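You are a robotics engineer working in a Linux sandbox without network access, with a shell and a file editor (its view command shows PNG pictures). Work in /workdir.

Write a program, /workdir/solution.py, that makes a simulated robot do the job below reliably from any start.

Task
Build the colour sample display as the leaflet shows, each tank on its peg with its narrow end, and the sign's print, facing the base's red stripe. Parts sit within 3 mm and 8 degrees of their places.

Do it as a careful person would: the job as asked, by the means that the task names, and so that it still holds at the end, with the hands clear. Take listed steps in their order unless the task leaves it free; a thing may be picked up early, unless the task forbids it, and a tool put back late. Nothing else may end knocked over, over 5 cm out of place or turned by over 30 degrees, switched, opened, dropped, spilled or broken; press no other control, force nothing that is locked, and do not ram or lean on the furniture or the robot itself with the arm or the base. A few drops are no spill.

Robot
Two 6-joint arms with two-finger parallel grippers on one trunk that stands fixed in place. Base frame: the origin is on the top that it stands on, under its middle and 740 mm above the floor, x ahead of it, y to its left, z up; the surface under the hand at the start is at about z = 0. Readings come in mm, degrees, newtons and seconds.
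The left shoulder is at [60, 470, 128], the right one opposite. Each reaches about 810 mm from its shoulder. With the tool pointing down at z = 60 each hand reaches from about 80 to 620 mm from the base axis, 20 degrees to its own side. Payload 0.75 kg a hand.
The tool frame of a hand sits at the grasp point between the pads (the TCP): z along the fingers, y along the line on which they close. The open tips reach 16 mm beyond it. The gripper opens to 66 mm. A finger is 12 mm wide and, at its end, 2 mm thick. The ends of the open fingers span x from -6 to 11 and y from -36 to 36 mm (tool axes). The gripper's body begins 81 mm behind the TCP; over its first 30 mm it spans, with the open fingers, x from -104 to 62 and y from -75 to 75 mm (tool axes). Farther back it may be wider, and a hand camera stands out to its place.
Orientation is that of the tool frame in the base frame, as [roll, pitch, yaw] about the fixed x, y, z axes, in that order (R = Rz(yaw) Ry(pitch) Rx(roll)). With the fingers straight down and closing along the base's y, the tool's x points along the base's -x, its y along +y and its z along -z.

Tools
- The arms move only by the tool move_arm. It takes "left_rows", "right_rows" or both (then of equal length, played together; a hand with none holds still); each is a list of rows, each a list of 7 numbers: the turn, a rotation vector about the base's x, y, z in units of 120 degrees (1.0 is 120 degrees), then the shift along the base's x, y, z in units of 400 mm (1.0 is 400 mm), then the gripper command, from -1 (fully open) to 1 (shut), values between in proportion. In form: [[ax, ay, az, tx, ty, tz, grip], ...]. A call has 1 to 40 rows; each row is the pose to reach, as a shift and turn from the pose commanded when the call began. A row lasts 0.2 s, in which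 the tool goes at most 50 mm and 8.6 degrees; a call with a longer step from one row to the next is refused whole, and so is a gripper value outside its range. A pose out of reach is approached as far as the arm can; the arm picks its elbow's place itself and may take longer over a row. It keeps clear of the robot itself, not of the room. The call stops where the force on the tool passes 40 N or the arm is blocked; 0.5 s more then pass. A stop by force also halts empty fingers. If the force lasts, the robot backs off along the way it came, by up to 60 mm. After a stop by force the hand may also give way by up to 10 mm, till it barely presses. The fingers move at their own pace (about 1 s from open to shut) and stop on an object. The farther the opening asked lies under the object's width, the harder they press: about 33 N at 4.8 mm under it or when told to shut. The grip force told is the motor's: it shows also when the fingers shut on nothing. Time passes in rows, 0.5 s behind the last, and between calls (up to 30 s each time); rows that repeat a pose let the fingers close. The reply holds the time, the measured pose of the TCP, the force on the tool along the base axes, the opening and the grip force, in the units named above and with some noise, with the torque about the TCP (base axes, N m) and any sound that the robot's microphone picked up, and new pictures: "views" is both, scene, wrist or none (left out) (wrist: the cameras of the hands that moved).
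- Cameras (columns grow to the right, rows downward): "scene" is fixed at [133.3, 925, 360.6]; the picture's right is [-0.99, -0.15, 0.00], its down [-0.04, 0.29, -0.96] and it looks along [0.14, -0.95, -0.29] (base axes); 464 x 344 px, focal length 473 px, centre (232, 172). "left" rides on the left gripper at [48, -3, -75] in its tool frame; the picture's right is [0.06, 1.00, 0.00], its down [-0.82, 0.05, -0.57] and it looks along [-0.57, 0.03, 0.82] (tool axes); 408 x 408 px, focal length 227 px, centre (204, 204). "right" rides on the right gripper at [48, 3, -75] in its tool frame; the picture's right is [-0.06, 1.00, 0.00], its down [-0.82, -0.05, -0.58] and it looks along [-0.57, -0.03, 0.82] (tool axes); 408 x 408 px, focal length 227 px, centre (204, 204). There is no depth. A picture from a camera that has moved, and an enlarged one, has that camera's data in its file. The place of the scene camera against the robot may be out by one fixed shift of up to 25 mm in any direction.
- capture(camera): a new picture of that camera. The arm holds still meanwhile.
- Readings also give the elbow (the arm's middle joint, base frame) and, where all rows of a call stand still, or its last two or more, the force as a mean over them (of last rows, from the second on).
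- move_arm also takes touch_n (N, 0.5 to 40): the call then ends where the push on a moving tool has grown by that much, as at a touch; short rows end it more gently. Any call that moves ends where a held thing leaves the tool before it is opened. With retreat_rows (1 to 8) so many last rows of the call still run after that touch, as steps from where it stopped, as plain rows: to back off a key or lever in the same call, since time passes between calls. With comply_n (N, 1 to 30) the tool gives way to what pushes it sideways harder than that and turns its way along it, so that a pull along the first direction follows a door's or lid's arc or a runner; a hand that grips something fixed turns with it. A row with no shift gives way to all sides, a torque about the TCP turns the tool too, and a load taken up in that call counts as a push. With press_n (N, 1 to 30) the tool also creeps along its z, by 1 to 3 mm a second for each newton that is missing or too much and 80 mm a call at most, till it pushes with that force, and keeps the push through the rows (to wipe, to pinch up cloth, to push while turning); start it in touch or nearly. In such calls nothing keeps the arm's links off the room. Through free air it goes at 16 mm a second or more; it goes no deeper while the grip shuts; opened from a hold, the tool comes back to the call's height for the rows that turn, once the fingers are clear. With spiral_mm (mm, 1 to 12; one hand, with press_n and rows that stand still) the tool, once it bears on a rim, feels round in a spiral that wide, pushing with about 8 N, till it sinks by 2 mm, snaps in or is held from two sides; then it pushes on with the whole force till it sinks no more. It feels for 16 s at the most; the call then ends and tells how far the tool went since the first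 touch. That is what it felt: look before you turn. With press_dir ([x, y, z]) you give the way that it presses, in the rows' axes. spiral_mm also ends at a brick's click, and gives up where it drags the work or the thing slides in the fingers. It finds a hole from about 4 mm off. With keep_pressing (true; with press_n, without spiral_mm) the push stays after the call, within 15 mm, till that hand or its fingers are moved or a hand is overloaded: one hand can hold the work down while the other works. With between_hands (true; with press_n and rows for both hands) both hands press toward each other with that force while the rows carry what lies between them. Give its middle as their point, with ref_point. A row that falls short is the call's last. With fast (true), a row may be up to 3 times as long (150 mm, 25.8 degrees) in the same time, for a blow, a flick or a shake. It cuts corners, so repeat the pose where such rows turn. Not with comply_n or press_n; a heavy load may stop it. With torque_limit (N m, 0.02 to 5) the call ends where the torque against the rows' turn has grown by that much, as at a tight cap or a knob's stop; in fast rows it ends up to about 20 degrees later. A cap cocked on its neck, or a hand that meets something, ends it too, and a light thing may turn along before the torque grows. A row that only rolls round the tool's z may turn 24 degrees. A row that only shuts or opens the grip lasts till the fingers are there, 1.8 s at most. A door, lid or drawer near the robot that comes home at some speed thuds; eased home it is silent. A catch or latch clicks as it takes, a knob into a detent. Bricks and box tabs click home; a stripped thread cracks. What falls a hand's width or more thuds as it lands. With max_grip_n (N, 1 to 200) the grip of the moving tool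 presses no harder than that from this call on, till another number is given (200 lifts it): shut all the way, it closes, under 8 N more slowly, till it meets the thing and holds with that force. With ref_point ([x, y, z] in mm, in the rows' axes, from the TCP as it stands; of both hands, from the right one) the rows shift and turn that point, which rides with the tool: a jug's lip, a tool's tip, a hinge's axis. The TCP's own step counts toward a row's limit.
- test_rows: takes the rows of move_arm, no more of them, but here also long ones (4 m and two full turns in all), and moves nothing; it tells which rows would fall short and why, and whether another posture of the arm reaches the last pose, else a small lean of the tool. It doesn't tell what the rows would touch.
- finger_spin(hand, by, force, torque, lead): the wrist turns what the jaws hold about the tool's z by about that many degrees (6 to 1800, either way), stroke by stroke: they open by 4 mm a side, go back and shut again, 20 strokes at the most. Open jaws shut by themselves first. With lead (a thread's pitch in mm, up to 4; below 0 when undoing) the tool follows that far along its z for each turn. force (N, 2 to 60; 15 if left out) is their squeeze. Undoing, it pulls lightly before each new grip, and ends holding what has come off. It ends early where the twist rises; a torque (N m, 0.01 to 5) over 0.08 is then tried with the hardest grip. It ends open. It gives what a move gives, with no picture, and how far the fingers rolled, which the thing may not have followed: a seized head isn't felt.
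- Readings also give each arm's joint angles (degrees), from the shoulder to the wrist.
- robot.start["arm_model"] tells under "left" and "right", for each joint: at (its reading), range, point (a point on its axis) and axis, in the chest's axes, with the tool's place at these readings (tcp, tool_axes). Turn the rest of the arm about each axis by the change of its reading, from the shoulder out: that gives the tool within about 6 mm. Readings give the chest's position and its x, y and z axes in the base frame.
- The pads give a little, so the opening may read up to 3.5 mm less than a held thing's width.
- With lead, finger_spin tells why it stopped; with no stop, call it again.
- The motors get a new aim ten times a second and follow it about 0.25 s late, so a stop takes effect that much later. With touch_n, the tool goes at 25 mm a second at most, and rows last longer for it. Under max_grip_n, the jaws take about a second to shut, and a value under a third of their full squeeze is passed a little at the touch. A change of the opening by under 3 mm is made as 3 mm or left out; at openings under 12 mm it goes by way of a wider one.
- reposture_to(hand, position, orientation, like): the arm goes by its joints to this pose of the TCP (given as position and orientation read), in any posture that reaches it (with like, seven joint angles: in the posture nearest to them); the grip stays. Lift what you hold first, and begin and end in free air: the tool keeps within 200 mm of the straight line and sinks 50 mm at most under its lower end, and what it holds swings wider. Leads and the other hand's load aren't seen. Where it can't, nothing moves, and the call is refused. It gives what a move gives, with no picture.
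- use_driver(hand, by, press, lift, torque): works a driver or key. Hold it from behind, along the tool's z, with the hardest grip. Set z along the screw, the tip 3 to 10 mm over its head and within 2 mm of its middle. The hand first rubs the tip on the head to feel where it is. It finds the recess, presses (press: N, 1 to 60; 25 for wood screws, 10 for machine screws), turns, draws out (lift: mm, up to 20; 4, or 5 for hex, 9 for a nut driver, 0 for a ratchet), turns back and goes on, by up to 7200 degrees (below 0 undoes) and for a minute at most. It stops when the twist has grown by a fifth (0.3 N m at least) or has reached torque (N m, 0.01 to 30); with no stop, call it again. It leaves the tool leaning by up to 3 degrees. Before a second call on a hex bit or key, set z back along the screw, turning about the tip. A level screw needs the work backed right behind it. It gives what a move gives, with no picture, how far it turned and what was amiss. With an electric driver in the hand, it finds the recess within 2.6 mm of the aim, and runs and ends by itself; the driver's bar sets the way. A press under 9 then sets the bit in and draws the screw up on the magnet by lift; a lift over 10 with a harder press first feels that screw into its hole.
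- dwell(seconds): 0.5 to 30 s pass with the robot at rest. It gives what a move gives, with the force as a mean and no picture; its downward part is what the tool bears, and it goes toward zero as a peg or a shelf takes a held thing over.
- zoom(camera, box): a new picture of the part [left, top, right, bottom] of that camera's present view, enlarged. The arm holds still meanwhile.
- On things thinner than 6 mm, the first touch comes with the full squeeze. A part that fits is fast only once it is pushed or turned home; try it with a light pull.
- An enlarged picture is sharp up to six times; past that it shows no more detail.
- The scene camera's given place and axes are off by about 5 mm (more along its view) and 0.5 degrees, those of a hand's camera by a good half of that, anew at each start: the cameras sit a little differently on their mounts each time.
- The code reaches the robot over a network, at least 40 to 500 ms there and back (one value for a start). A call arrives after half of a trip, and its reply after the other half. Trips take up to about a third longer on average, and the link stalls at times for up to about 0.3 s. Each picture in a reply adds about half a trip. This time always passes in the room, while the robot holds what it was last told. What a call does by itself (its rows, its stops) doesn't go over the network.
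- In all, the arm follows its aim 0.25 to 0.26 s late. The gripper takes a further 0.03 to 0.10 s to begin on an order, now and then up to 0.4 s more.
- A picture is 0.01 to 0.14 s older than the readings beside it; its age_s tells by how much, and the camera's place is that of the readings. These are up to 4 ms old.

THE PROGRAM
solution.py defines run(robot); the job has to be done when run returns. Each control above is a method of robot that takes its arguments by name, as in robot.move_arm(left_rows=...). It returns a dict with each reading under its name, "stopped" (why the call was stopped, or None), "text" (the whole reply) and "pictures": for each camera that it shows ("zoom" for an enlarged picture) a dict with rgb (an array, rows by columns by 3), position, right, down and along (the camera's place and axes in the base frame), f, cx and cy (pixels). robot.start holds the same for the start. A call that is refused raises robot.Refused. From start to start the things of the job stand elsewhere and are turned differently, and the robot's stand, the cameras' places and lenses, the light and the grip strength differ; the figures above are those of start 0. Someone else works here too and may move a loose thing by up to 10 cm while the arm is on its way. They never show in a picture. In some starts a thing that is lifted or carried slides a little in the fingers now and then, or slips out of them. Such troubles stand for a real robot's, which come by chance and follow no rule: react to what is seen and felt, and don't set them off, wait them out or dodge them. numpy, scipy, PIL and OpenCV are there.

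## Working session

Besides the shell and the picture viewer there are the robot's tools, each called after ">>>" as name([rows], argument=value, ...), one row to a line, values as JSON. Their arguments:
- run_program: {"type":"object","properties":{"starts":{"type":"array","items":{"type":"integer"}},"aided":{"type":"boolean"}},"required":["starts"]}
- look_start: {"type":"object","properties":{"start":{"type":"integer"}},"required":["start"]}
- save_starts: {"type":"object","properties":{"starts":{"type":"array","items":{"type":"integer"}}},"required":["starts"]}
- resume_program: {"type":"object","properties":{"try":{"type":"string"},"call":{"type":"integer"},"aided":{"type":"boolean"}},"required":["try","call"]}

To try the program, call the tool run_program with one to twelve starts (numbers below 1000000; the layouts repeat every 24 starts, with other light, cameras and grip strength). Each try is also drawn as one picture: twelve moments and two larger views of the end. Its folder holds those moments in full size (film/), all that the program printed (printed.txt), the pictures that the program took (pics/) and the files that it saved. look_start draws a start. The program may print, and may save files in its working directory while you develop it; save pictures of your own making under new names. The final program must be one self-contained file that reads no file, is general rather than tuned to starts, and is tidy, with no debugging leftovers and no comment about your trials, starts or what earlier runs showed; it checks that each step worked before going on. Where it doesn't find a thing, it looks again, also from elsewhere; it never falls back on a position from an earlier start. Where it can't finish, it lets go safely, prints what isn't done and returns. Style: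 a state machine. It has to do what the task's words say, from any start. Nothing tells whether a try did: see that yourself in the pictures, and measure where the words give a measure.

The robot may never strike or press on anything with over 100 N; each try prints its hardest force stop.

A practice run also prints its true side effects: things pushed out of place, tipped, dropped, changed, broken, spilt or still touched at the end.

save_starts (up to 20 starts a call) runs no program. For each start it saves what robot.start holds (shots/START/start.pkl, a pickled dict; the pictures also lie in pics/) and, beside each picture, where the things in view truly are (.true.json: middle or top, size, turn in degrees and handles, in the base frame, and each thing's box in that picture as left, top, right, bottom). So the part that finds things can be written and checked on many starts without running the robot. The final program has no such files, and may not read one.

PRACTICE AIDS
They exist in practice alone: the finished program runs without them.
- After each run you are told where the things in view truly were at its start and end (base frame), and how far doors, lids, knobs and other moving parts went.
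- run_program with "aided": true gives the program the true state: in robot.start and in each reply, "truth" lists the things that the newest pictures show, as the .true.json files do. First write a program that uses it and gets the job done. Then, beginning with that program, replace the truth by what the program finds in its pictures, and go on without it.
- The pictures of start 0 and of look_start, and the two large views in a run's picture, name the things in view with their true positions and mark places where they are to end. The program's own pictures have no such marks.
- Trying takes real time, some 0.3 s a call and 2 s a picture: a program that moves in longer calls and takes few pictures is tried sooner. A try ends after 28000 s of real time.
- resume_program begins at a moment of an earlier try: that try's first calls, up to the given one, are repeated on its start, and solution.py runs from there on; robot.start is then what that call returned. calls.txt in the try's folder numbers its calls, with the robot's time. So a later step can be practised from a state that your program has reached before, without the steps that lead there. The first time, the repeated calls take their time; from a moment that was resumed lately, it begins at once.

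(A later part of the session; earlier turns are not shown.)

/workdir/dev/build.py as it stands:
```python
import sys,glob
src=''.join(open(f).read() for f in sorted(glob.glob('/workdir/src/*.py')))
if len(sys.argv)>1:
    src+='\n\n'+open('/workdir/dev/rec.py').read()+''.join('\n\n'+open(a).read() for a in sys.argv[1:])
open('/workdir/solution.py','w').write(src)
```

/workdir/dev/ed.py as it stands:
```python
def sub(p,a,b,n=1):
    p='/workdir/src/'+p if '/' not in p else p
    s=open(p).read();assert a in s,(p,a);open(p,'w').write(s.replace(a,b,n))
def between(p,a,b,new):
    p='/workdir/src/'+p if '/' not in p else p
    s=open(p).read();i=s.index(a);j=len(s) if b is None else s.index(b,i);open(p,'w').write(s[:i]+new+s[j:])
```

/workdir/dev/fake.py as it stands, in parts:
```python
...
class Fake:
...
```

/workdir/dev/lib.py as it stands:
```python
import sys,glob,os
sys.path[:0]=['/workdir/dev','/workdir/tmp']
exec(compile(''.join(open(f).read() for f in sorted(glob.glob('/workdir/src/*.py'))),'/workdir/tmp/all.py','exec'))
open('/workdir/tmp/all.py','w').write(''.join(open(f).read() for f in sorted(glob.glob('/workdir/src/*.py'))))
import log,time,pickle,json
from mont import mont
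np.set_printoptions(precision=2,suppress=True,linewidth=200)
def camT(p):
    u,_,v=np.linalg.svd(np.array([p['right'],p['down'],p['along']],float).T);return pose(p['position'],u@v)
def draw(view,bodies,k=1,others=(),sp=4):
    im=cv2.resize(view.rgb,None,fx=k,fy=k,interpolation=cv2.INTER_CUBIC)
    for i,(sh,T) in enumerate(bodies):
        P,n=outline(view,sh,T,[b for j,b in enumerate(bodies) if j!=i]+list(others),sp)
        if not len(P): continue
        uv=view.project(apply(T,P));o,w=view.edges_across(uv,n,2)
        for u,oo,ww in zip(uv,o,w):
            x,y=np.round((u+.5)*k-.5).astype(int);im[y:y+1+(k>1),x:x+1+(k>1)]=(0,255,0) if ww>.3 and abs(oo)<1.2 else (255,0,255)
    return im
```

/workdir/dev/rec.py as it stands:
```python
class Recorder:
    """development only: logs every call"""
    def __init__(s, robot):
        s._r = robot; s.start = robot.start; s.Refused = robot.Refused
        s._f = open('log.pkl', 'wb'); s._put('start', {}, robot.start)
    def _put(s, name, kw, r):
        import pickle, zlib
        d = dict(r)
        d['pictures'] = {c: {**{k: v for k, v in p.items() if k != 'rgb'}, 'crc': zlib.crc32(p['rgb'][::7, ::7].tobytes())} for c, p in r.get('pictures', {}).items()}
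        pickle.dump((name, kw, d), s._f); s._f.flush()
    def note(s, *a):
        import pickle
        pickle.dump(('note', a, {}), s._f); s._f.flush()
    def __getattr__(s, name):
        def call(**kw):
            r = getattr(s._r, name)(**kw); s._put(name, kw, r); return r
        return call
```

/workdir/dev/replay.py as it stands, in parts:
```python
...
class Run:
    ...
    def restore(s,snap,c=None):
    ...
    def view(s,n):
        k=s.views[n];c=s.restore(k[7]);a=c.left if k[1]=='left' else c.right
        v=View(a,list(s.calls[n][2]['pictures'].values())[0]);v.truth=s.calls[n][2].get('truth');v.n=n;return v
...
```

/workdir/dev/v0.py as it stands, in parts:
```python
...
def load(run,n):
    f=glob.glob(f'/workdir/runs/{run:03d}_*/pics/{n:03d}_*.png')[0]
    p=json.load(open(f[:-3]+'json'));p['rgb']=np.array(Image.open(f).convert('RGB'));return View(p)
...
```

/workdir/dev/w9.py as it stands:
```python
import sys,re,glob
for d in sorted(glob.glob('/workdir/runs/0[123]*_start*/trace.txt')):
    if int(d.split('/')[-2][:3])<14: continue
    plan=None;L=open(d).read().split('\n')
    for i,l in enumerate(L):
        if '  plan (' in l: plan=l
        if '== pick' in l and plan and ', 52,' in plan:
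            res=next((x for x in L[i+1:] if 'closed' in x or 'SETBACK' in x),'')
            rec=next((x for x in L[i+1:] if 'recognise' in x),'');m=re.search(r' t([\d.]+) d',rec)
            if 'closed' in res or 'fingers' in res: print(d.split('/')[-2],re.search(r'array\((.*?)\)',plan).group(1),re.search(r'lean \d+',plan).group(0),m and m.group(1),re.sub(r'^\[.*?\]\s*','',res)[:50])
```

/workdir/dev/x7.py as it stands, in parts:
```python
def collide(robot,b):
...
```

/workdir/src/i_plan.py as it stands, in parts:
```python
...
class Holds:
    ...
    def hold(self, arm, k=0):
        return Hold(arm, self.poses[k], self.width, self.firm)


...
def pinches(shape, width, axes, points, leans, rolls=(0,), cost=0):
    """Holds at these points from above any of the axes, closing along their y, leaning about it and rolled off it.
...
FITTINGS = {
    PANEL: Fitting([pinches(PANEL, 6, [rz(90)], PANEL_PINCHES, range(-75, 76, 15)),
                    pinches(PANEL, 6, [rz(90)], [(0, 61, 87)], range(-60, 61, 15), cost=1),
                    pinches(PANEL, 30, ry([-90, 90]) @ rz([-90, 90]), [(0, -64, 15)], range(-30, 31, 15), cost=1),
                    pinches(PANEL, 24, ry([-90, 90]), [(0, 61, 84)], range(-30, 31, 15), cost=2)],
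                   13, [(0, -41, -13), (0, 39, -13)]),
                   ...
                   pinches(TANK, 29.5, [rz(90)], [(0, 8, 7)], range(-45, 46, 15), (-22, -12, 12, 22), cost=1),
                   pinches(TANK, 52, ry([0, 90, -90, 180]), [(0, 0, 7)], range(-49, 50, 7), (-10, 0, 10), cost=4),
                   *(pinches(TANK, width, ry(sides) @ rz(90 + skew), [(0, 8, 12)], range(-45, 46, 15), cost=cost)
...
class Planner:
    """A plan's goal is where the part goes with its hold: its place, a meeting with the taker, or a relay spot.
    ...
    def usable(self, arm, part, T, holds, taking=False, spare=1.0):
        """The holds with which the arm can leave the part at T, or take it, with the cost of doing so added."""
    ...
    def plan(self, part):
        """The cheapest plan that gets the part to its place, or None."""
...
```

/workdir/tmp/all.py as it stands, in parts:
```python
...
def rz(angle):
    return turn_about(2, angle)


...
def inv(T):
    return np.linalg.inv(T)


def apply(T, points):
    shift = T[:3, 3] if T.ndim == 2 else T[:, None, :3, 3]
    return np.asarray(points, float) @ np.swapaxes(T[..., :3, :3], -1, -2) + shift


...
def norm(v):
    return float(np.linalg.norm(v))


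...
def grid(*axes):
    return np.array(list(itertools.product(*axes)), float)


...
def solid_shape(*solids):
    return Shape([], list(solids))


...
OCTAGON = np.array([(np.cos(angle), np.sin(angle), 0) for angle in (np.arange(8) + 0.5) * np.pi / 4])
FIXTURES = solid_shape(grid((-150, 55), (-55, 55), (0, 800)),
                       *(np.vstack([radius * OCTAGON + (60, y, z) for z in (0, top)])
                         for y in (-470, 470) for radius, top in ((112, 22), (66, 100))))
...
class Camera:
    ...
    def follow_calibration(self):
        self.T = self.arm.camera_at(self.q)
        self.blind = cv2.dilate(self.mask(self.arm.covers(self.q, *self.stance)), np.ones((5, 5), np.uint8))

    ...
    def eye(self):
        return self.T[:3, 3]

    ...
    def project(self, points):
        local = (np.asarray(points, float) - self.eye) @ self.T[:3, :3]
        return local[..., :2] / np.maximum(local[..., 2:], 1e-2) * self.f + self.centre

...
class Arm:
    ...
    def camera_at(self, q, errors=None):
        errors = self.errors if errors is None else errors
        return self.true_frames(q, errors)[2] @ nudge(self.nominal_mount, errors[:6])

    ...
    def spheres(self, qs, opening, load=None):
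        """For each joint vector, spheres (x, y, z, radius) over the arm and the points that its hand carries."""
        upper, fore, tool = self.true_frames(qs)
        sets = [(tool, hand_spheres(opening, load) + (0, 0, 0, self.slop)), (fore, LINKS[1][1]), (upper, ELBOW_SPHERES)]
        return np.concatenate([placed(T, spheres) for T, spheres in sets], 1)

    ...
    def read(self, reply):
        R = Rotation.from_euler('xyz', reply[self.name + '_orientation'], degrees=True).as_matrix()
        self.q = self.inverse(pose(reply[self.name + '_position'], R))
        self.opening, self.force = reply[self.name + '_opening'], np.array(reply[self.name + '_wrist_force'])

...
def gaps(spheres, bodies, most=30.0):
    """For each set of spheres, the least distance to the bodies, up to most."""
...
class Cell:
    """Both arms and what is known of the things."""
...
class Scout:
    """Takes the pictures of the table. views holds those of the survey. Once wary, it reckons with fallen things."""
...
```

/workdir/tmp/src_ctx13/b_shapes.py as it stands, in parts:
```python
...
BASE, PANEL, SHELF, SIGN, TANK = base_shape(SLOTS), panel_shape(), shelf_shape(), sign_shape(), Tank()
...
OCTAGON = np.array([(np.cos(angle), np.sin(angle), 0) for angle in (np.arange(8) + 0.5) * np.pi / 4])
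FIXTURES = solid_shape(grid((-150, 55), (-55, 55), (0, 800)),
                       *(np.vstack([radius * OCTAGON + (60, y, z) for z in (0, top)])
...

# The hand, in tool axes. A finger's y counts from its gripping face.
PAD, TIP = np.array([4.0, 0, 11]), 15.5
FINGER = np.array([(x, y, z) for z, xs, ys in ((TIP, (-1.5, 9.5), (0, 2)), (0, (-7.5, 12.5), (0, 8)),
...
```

```bash
cd /workdir; python3 dev/w9.py | awk '{$1=substr($1,1,3) substr($1,10); print}' | sed 's/!!! SETBACK the fingers/XX/; s/ openings.*//; s/ open.*//' | cut -c1-70 | paste - - | head -70
```

```text
0146 [0. , 0. , 9.1] lean 30 0.1 closed 50.5	0147 [0. , 0. , 9.6] lean 50 0.8 closed 50.9
01610 [0. , 0. , 8.6] lean 20 0.4 closed 50.8	01617 [0. , 0. , 9.1] lean 30 0.0 closed 50.9
01618 [0. , 0. , 9.1] lean 30 0.2 closed 50.5	0168 [0. , 0. , 9.1] lean 30 0.0 closed 50.6
0169 [0. , 0. , 8.6] lean 20 0.1 closed 50.7	0180 [7.3, 0. , 7. ] lean 56 104.3 closed 50.6
0180 [1.2, 0. , 7. ] lean 76 104.9 closed 50.4	0181 [-0.6, 0. , 7. ] lean 83 124.4 closed 51.0
0181 [0. , 0. , 4.5] lean 138 172.9 closed 51.0	0181 [6.5, 0. , 7. ] lean 42 103.5 closed 51.0
01820 [0. , 0. , 8.7] lean 21 0.1 closed 50.7	01821 [-2.1, 0. , 7. ] lean 62 104.9 closed 50.6
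01821 [7.3, 0. , 7. ] lean 56 102.7 closed 50.6	01822 [0. , 0. , 8.7] lean 21 0.2 XX did not shut on the part o
01822 [0. , 0. , 9.5] lean 42 96.7 closed 50.8	01822 [2.1, 0. , 7. ] lean 62 103.7 closed 50.8
01823 [6.5, 0. , 7. ] lean 42 95.1 closed 49.5	01823 [0., 0., 7.] lean 90 102.7 closed 50.8
01823 [6.5, 0. , 7. ] lean 42 99.5 XX did not shut on the part o	01823 [1.7, 0. , 7. ] lean 69 106.4 closed 50.8
0183 [0. , 0. , 8.2] lean 14 0.1 closed 50.8	0183 [-1.7, 0. , 7. ] lean 111 123.4 closed 50.8
0183 [-2.1, 0. , 7. ] lean 118 123.7 closed 50.8	0183 [-1.7, 0. , 7. ] lean 69 102.5 closed 50.8
0184 [0. , 0. , 9.1] lean 28 28.3 closed 50.8	0185 [-0.6, 0. , 7. ] lean 83 124.1 closed 50.8
0185 [0. , 0. , 8.2] lean 14 0.1 closed 50.5	0186 [1.2, 0. , 7. ] lean 76 103.0 closed 50.5
0186 [6., 0., 7.] lean 90 101.4 XX did not shut on the part o	0186 [0.6, 0. , 7. ] lean 83 104.4 closed 50.5
0186 [2.3, 0. , 7. ] lean 125 176.7 closed 50.5	0186 [0.6, 0. , 7. ] lean 97 102.6 closed 50.5
0186 [ 0. , 0. , 14.3] lean 36 0.0 closed 50.2	0187 [0., 0., 0.] lean 137 102.4 closed 50.9
0187 [0.6, 0. , 7. ] lean 83 107.6 closed 50.7	020100 [-1.7, 0. , 7. ] lean 69 110.3 closed 50.5
020101 [0. , 0. , 8.2] lean 14 0.4 closed 50.7	020104 [0. , 0. , 9.1] lean 28 0.6 closed 50.5
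020110 [0. , 0. , 8.7] lean 21 0.2 closed 51.0	021113 [0. , 0. , 9.1] lean 28 0.1 closed 50.7
021114 [0. , 0. , 9.1] lean 28 0.3 closed 50.6	021116 [0. , 0. , 8.7] lean 21 0.1 closed 50.9
021119 [0. , 0. , 7.6] lean 7 0.4 closed 50.8	021123 [0. , 0. , 8.7] lean 21 0.2 closed 50.7
023125 [0. , 0. , 8.7] lean 21 0.2 closed 50.7	023128 [0. , 0. , 9.1] lean 28 0.1 closed 50.5
023129 [0. , 0. , 9.1] lean 28 0.1 closed 50.8	023129 [-6., 0., 7.] lean 90 124.0 XX did not shut on the part o
023129 [-6.6, 0. , 7. ] lean 97 123.9 XX did not shut on the part o	023129 [-7.3, 0. , 7. ] lean 56 94.9 closed 50.2
023129 [-1.7, 0. , 7. ] lean 69 109.4 closed 50.5	023134 [0. , 0. , 8.2] lean 14 0.2 closed 50.8
024137 [0. , 0. , 9.1] lean 28 0.2 closed 50.8	024138 [0. , 0. , 9.1] lean 28 0.0 closed 50.7
024138 [1.7, 0. , 7. ] lean 69 104.3 closed 51.0	024140 [0. , 0. , 8.7] lean 21 0.3 closed 50.7
024142 [0. , 0. , 8.7] lean 21 0.0 closed 50.8	024147 [0. , 0. , 8.2] lean 14 0.2 closed 50.8
025149 [0. , 0. , 8.7] lean 21 0.6 closed 50.5	025152 [0. , 0. , 9.3] lean 35 0.1 closed 50.9
025153 [0. , 0. , 8.7] lean 21 0.1 closed 50.8	026161 [0. , 0. , 9.1] lean 28 0.4 closed 50.8
026162 [0. , 0. , 9.1] lean 28 0.2 closed 50.9	026164 [0. , 0. , 8.7] lean 21 0.2 closed 50.8
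026167 [0. , 0. , 7.6] lean 7 0.3 closed 50.9	026171 [0. , 0. , 9.1] lean 28 0.5 closed 50.8
027173 [0. , 0. , 8.2] lean 14 0.1 closed 50.6	027176 [0. , 0. , 9.1] lean 28 0.0 closed 50.9
027177 [0. , 0. , 8.2] lean 14 0.2 closed 50.7	027182 [0. , 0. , 8.2] lean 14 0.6 closed 50.8
032196 [0., 0., 7.] lean 0 0.2 closed 50.7	032196 [0. , 0. , 7.6] lean 7 0.1 closed 50.7
032197 [-7., 0., 7.] lean 49 0.0 XX did not shut on the part o	032197 [0. , 0. , 9.1] lean 28 0.1 closed 50.8
032197 [2.1, 0. , 7. ] lean 62 100.6 closed 50.6	032198 [-6.6, 0. , 7. ] lean 97 124.3 XX did not shut on the part o
032198 [-1.7, 0. , 7. ] lean 69 107.0 closed 50.7	032198 [0.6, 0. , 7. ] lean 83 105.9 closed 50.7
032198 [0. , 0. , 9.1] lean 28 0.0 closed 50.8	032199 [0., 0., 0.] lean 137 123.3 closed 50.9
032199 [-1.7, 0. , 7. ] lean 69 127.0 closed 50.9	032199 [-6.5, 0. , 7. ] lean 42 0.1 closed 49.2
032199 [0. , 0. , 4.5] lean 138 123.7 closed 50.9	032199 [-6., 0., 7.] lean 90 124.0 XX did not shut on the part o
032199 [-6.6, 0. , 7. ] lean 97 124.4 XX did not shut on the part o	032199 [-6.6, 0. , 7. ] lean 83 126.6 XX did not shut on the part o
032199 [-7.3, 0. , 7. ] lean 69 129.7 XX did not shut on the part o	032199 [-0.6, 0. , 7. ] lean 83 124.9 closed 50.9
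032200 [0. , 0. , 9.3] lean 35 0.1 closed 50.7	032200 [2.1, 0. , 7. ] lean 62 103.6 closed 50.8
032200 [-0.6, 0. , 7. ] lean 83 124.4 closed 50.7	032201 [0. , 0. , 8.7] lean 21 0.1 closed 50.6
032202 [-1.7, 0. , 7. ] lean 69 99.3 closed 50.5	032202 [-6.6, 0. , 7. ] lean 83 124.9 XX did not shut on the part o
032202 [-2.1, 0. , 7. ] lean 62 99.9 closed 50.7	032203 [-1.2, 0. , 7. ] lean 104 124.0 closed 50.8
032203 [-0.6, 0. , 7. ] lean 83 124.4 closed 50.5	032204 [2.1, 0. , 7. ] lean 62 100.9 closed 50.7
032204 [1.7, 0. , 7. ] lean 69 102.7 closed 50.7	032205 [-2.1, 0. , 7. ] lean 62 97.9 closed 50.8
032213 [0., 0., 7.] lean 90 103.1 closed 50.7	032213 [-0.6, 0. , 7. ] lean 83 125.0 closed 50.7
032214 [0.6, 0. , 7. ] lean 83 103.9 closed 50.9	032214 [0.6, 0. , 7. ] lean 97 137.6 closed 50.9
```

View /workdir/tmp/v.png

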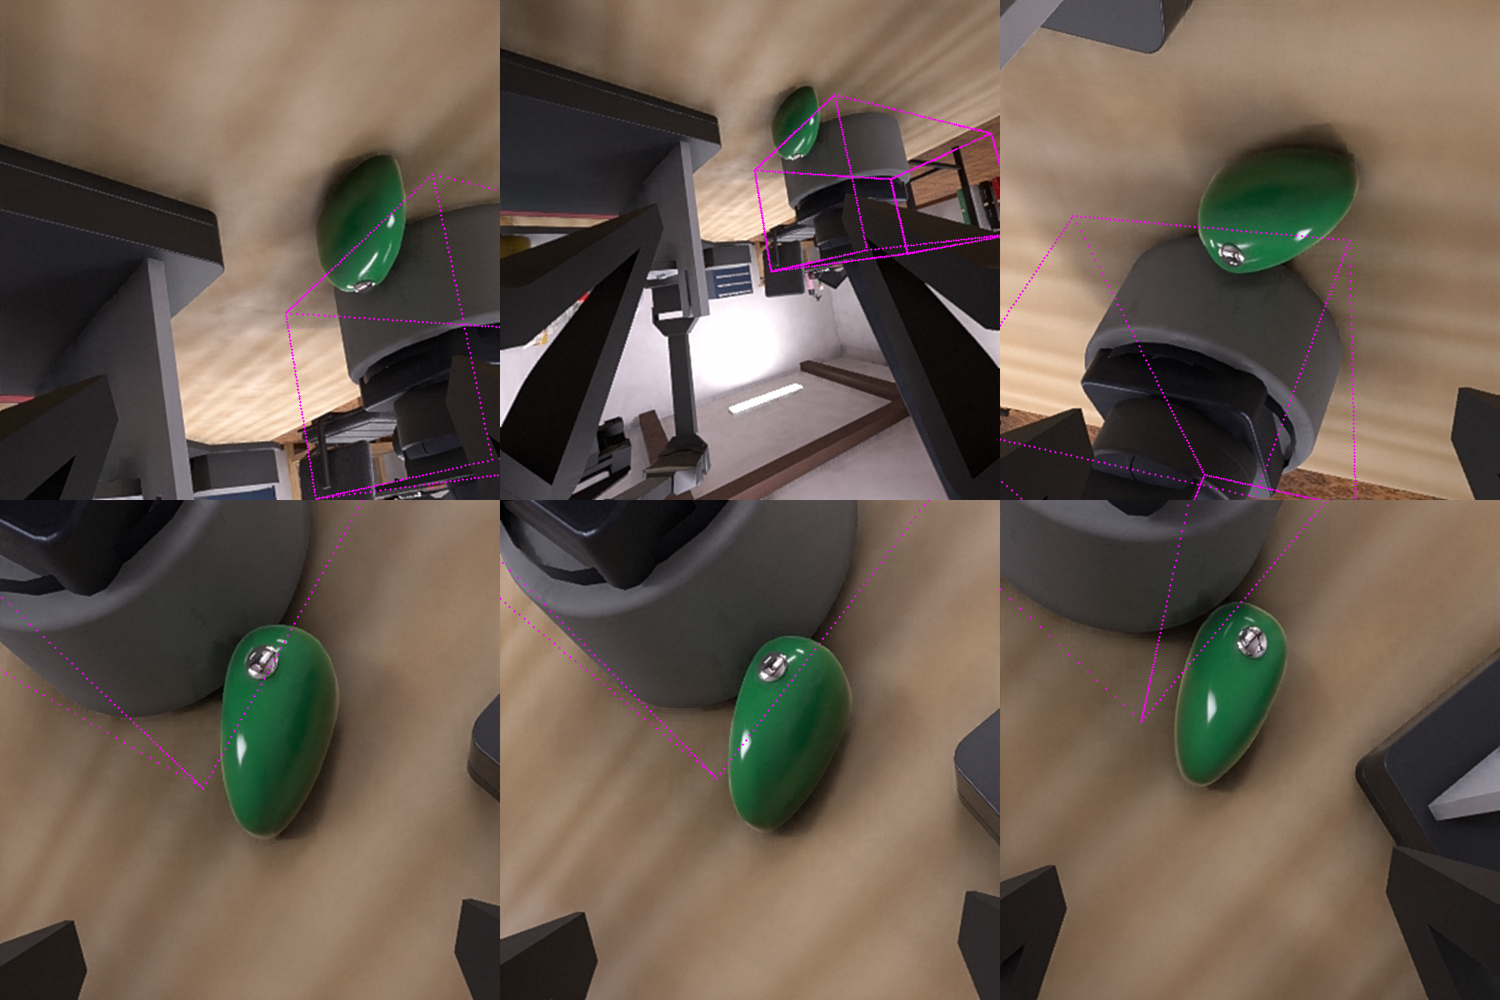

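```bash
cd /workdir/dev; cat > w10.py <<'EOF'
from replay import *
from PIL import Image
ims=[];ang=np.linspace(0,2*np.pi,120)
circ=lambda x,y,r,z:np.c_[x+r*np.cos(ang),y+r*np.sin(ang),z+0*ang]
cands=[]
for run in sys.argv[1:]:
    R=Run(run);last=R.states[-1][3]
    for n in R.views:
        k=R.views[n];a=R.cell.left if k[1]=='left' else R.cell.right;a.errors=last['arms'][k[1]=='right']['errors'];T=a.camera_at(k[2])
        if R.calls[n][0]!='capture': continue
        loc=apply(inv(T),[(0,0,z) for z in(0,100,250,400)]);ok=(loc[:,2]>30)&(abs(loc[:,0])<.85*loc[:,2])&(loc[:,1]>-.85*loc[:,2])&(loc[:,1]<.3*loc[:,2])
        cands.append((ok.sum()-norm(T[:3,3])/1000,run,n,R))
cands.sort(key=lambda c:-c[0])
for sc,run,n,R in cands[:6]:
    v=R.view(n);v.arm.errors=R.states[-1][3]['arms'][v.arm.name=='right']['errors'];v.follow_calibration();print(run,n,sc,v.eye)
    im=cv2.resize(v.rgb,(816,816),interpolation=cv2.INTER_CUBIC);im=(255*(im/255)**.6).astype(np.uint8)
    for P,col in [(circ(0,0,48,0),(255,0,255)),(circ(0,0,48,45),(255,0,255))]+[(circ(0,0,30,z),(0,255,0)) for z in(100,150,200,300,400,500)]:
        ok=(P-v.eye)@v.T[:3,2]>10
        for u in v.project(P[ok]):
            if abs(u).max()<2000: cv2.circle(im,tuple(((u+.5)*2).astype(int).tolist()),1,col,-1)
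    ims.append(Image.fromarray(im))
S=Image.new('RGB',(816*3,816*2))
for i,im in enumerate(ims): S.paste(im,(816*(i%3),816*(i//3)))
S.resize((1800,1200)).save('../tmp/v.png')
EOF
python3 w10.py 32_198 32_203 32_213 32_204 32_202 32_214
```

```text
32_198 70 3.2970842299533984 [401.39 554.91 158.27]
32_213 71 3.285211322123245 [378.45 591.22 134.76]
32_204 25 2.5385864046897266 [220.73 -36.04 403.58]
32_203 31 2.535050931610324 [ 276.73 -334.1   167.25]
32_198 68 2.5311583390430483 [353.1  266.26 155.7 ]
32_198 37 2.525815887376791 [ 336.26 -288.65  168.69]
```

View /workdir/tmp/v.png

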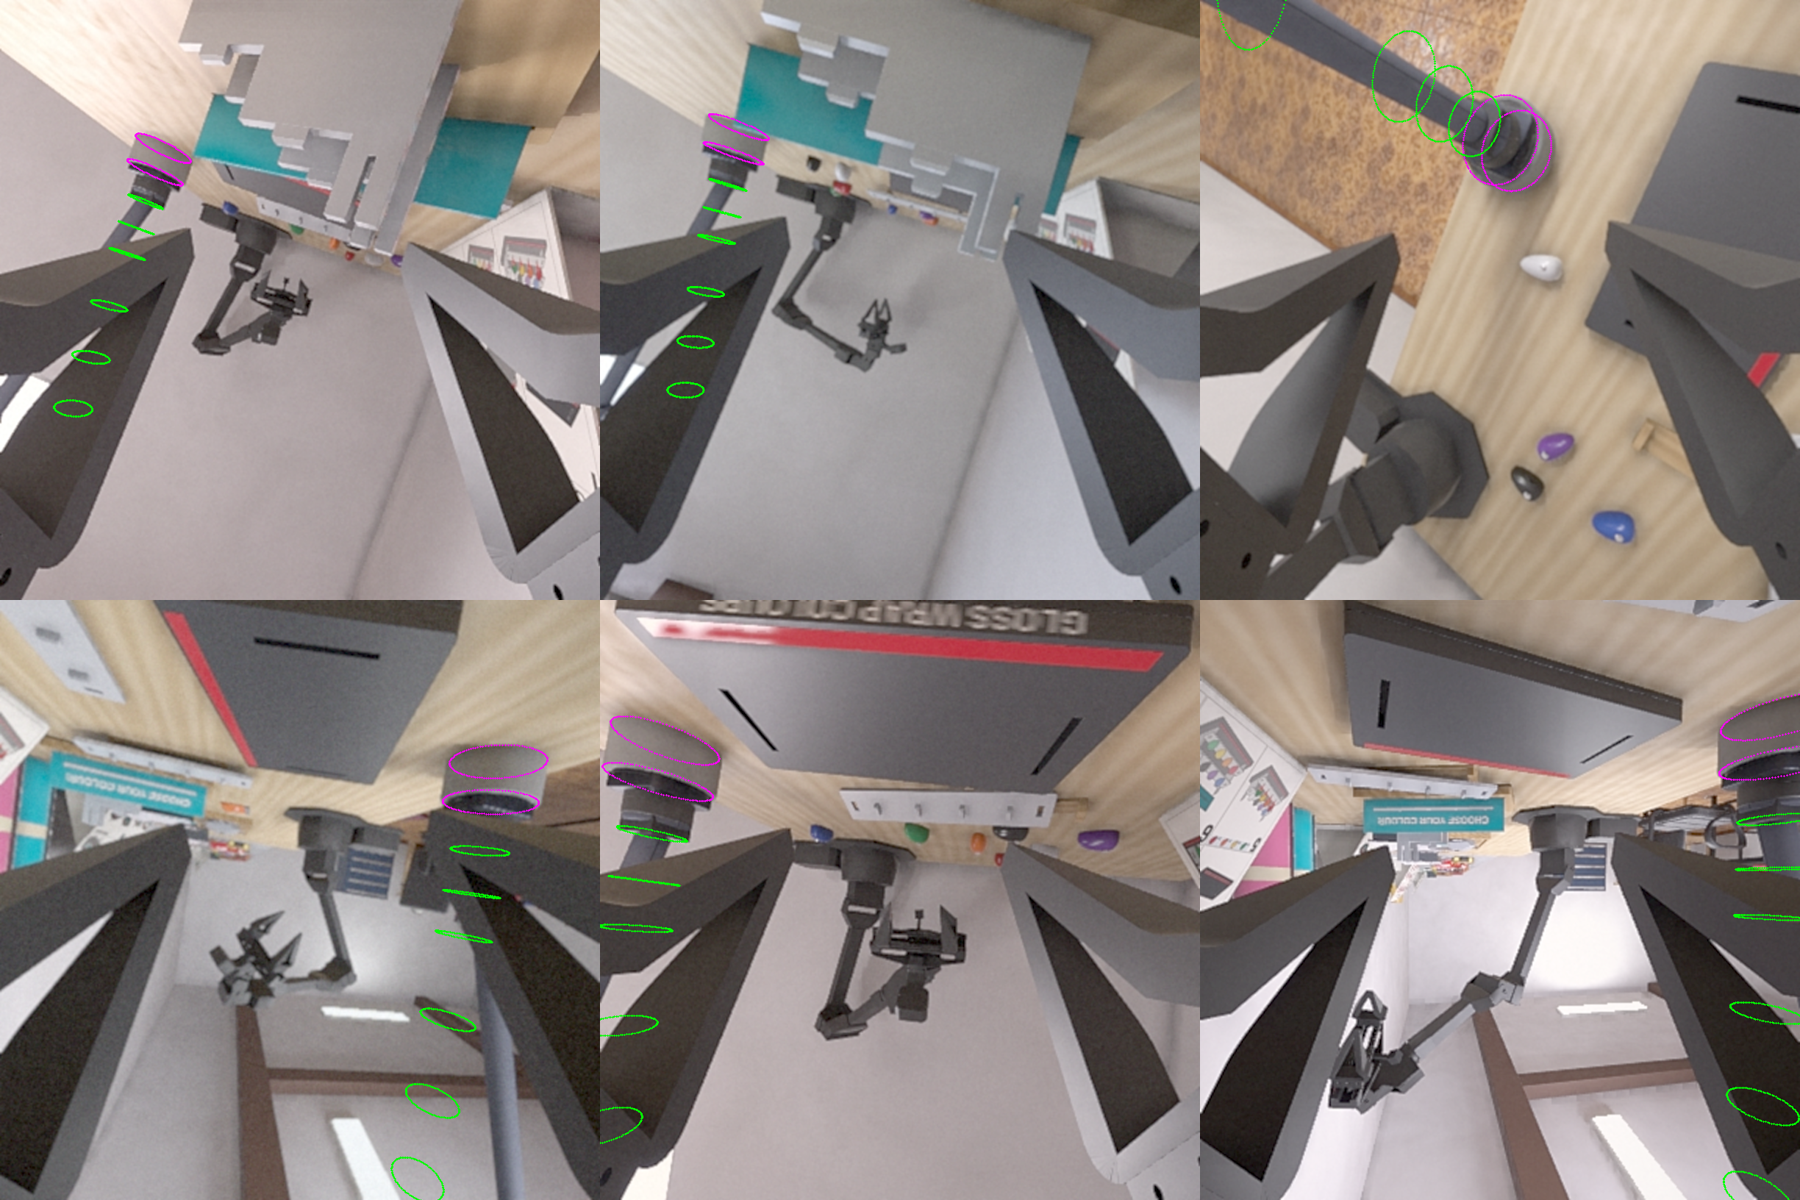

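```bash
cd /workdir/dev; ls ../runs/*/collide.pkl; python3 - <<'EOF'
from fake import *
import glob,re,collections
D=pickle.load(open(glob.glob('../runs/*/collide.pkl')[0],'rb'))[700:]
c=Cell(Fake(0));a=c.right;a.slop=0
NEW=solid_shape(grid((-150,36),(-36,36),(0,800)),np.vstack([55*OCTAGON+(0,0,z) for z in(0,62)]))
rows=[]
for T,q,t in D:
    sp=a.spheres(q[None],66);rows.append((gaps(sp,[(NEW,np.eye(4))],99)[0],gaps(sp,[(FIXTURES,np.eye(4))],99)[0],re.sub(r'[-\d.]+','#',t)[:150]))
for k,v in collections.Counter(r[2] for r in rows).items():
    g=np.array([r[:2] for r in rows if r[2]==k]);print(v,k,np.sort(g[:,0])[[0,len(g)//2,-1]],np.sort(g[:,0])[-8:])
EOF
```

```text
../runs/017_start0/collide.pkl
48 right hand would fall short: row # (row #: joint # at its end (# is at the shoulder); short by # mm and # degrees; another posture of the arm reaches  [-42  10  99] [69 72 73 74 83 90 99 99]
296 every row is in reach [-67  37  99] [99 99 99 99 99 99 99 99]
15 right hand would fall short: row # (row #: the arm would meet the other arm; short by # mm and # degrees; no clear posture reaches the last pose from  [33 84 99] [84 85 90 91 92 93 99 99]
5 right hand would fall short: row # (row #: the arm would meet the other arm; short by # mm and # degrees; another posture of the arm reaches the last  [42 80 99] [42 55 80 81 99]
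29 right hand would fall short: row # (row #: the arm would meet the robot's body; short by # mm and # degrees; no clear posture reaches the last pose fr [-73 -45  -6] [-37 -37 -37 -32 -30 -22 -20  -6]
5 right hand would fall short: row # (row #: joint # at its end (# is at the shoulder); short by # mm and # degrees; no clear posture reaches the last p [-65 -43  72] [-65 -60 -43 -35  72]
2 right hand would fall short: row # (row #: the arm would meet the robot's body; short by # mm and # degrees; another posture of the arm reaches the la [-71 -61 -61] [-71 -61]
```

```bash
cd /workdir; cat > dev/e1.py <<'EOF'
from ed import *
sub('i_plan.py',"range(-49, 50, 7), (-10, 0, 10), cost=4)","range(-49, 50, 7), cost=4)")
between('b_shapes.py',"FIXTURES = solid_shape(","\n# The hand, in tool axes","""FEET = (0, 0, 55, 62), *((60, y, radius, top) for y in (-470, 470) for radius, top in ((112, 22), (66, 100)))
FIXTURES = solid_shape(grid((-150, 40), (-40, 40), (0, 800)),
                       *(np.vstack([radius * OCTAGON + (x, y, z) for z in (0, top)]) for x, y, radius, top in FEET))
""")
EOF
python3 -c "import sys;sys.path.insert(0,'dev');exec(open('dev/e1.py').read())"; cd dev; python3 - <<'EOF'
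from replay import *
R=Run('32_198');c=R.cell;S=Scout(c);P=Planner(c,S)
for k in [k for k in R.states if k[1]=='make_plan' and 880<k[2]<900][:3]:
    R.restore(k[3]);S.plain=R.plain;part=R.part;pl=P.plan(part);print(part.name,part.T[:3,3],pl and (pl.cost,pl.hold.width,pl.hold.arm.name))
    for b in(-25,25,-40,40):
        h=pinches(TANK,31,[rz(90+b)],[(0,8,9)],range(-60,61,15),cost=1);print(b,[P.usable(a,part,part.T,h,True).costs[:1] for a in c.arms])
    print([[P.usable(a,part,part.T,h,True).costs[:1] for a in c.arms] for h in FITTINGS[TANK].holds[:3]])
EOF
```

```text
green tank [ 70.66 -33.68  -0.02] (np.float64(21.095052470262615), 29.5, 'right')
-25 [array([], dtype=float64), array([], dtype=float64)]
25 [array([], dtype=float64), array([], dtype=float64)]
-40 [array([], dtype=float64), array([], dtype=float64)]
40 [array([], dtype=float64), array([], dtype=float64)]
[[array([], dtype=float64), array([], dtype=float64)], [array([], dtype=float64), array([10.43])], [array([], dtype=float64), array([], dtype=float64)]]
green tank [ 70.75 -34.66  -0.12] (np.float64(21.6500746587117), 29.5, 'right')
-25 [array([], dtype=float64), array([], dtype=float64)]
25 [array([], dtype=float64), array([], dtype=float64)]
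-40 [array([], dtype=float64), array([], dtype=float64)]
40 [array([], dtype=float64), array([], dtype=float64)]
[[array([], dtype=float64), array([], dtype=float64)], [array([], dtype=float64), array([10.])], [array([], dtype=float64), array([], dtype=float64)]]
green tank [ 71.01 -34.96  -0.12] (np.float64(24.78603819074458), 29.5, 'right')
-25 [array([], dtype=float64), array([], dtype=float64)]
25 [array([], dtype=float64), array([], dtype=float64)]
-40 [array([], dtype=float64), array([], dtype=float64)]
40 [array([], dtype=float64), array([], dtype=float64)]
[[array([], dtype=float64), array([], dtype=float64)], [array([], dtype=float64), array([10.08])], [array([], dtype=float64), array([], dtype=float64)]]
```

```bash
cd /workdir; awk 'length>120' src/*.py | head; python3 dev/build.py; wc -l solution.py; grep -nE "Recorder|open\(|pickle|truth" solution.py; python3 -c "import ast;ast.parse(open('solution.py').read())"; cp solution.py tmp/solution_033.py; cp -r src tmp/src_ctx14
```

```text
2498 solution.py
```

```bash
cd /workdir/dev; head -40 f1.py; timeout 500 python3 f1.py 0 | tail -20
```

```text
"""dry run of the whole state machine against the kinematic stand-in, with edge finding stubbed"""
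from q1 import *
import fake,lib
class F(Fake):
    def move_arm(s,**k):
        r=super().move_arm(**k)
        for n in('left','right'):
            if s.r[n+'_opening']<.1: s.r[n+'_opening']=r[n+'_opening']=s.width-1
        return r
    def zoom(s,camera,box): return {'pictures':{'zoom':s.capture(camera)['pictures'][camera]}}
lib.locate=lambda V,sh,T,*a,**k:Fit(T,np.eye(6),np.ones(100))
lib.View.edges_across=lambda s,uv,n,r:(np.zeros(len(uv)),np.ones(len(uv)))
lib.shows_colour=lambda *a:True
lib.print_side_right=lambda v,T:T
import q1;q1.Fake=F
for s in map(int,sys.argv[1:]):
    lib.Gauging.home=lambda s,a=0:True;c,sc,pl=setup(s);b=Builder(c.robot);b.cell,b.scout,b.planner,b.hands=c,sc,pl,Hands(c,sc,pl);t=time.time();ev=[]
    co=b.hands.close_on
    def close(part,T,hold,*a): c.robot.width=hold.width;co(part,T,hold,*a)
    b.hands.close_on=close;rec=b.recover
    def recover(e): ev.append(f'{b.part.name}: {e}');return rec(e)
    b.recover=recover;b.survey=b.choose_part;b.run()
    print(s,sum(p.seated for p in c.parts),'calls',c.robot.calls,'rows',c.robot.rows,f'{time.time()-t:.0f}s',ev[:6],flush=True)
0 13 calls 456 rows 1954 55s []
```

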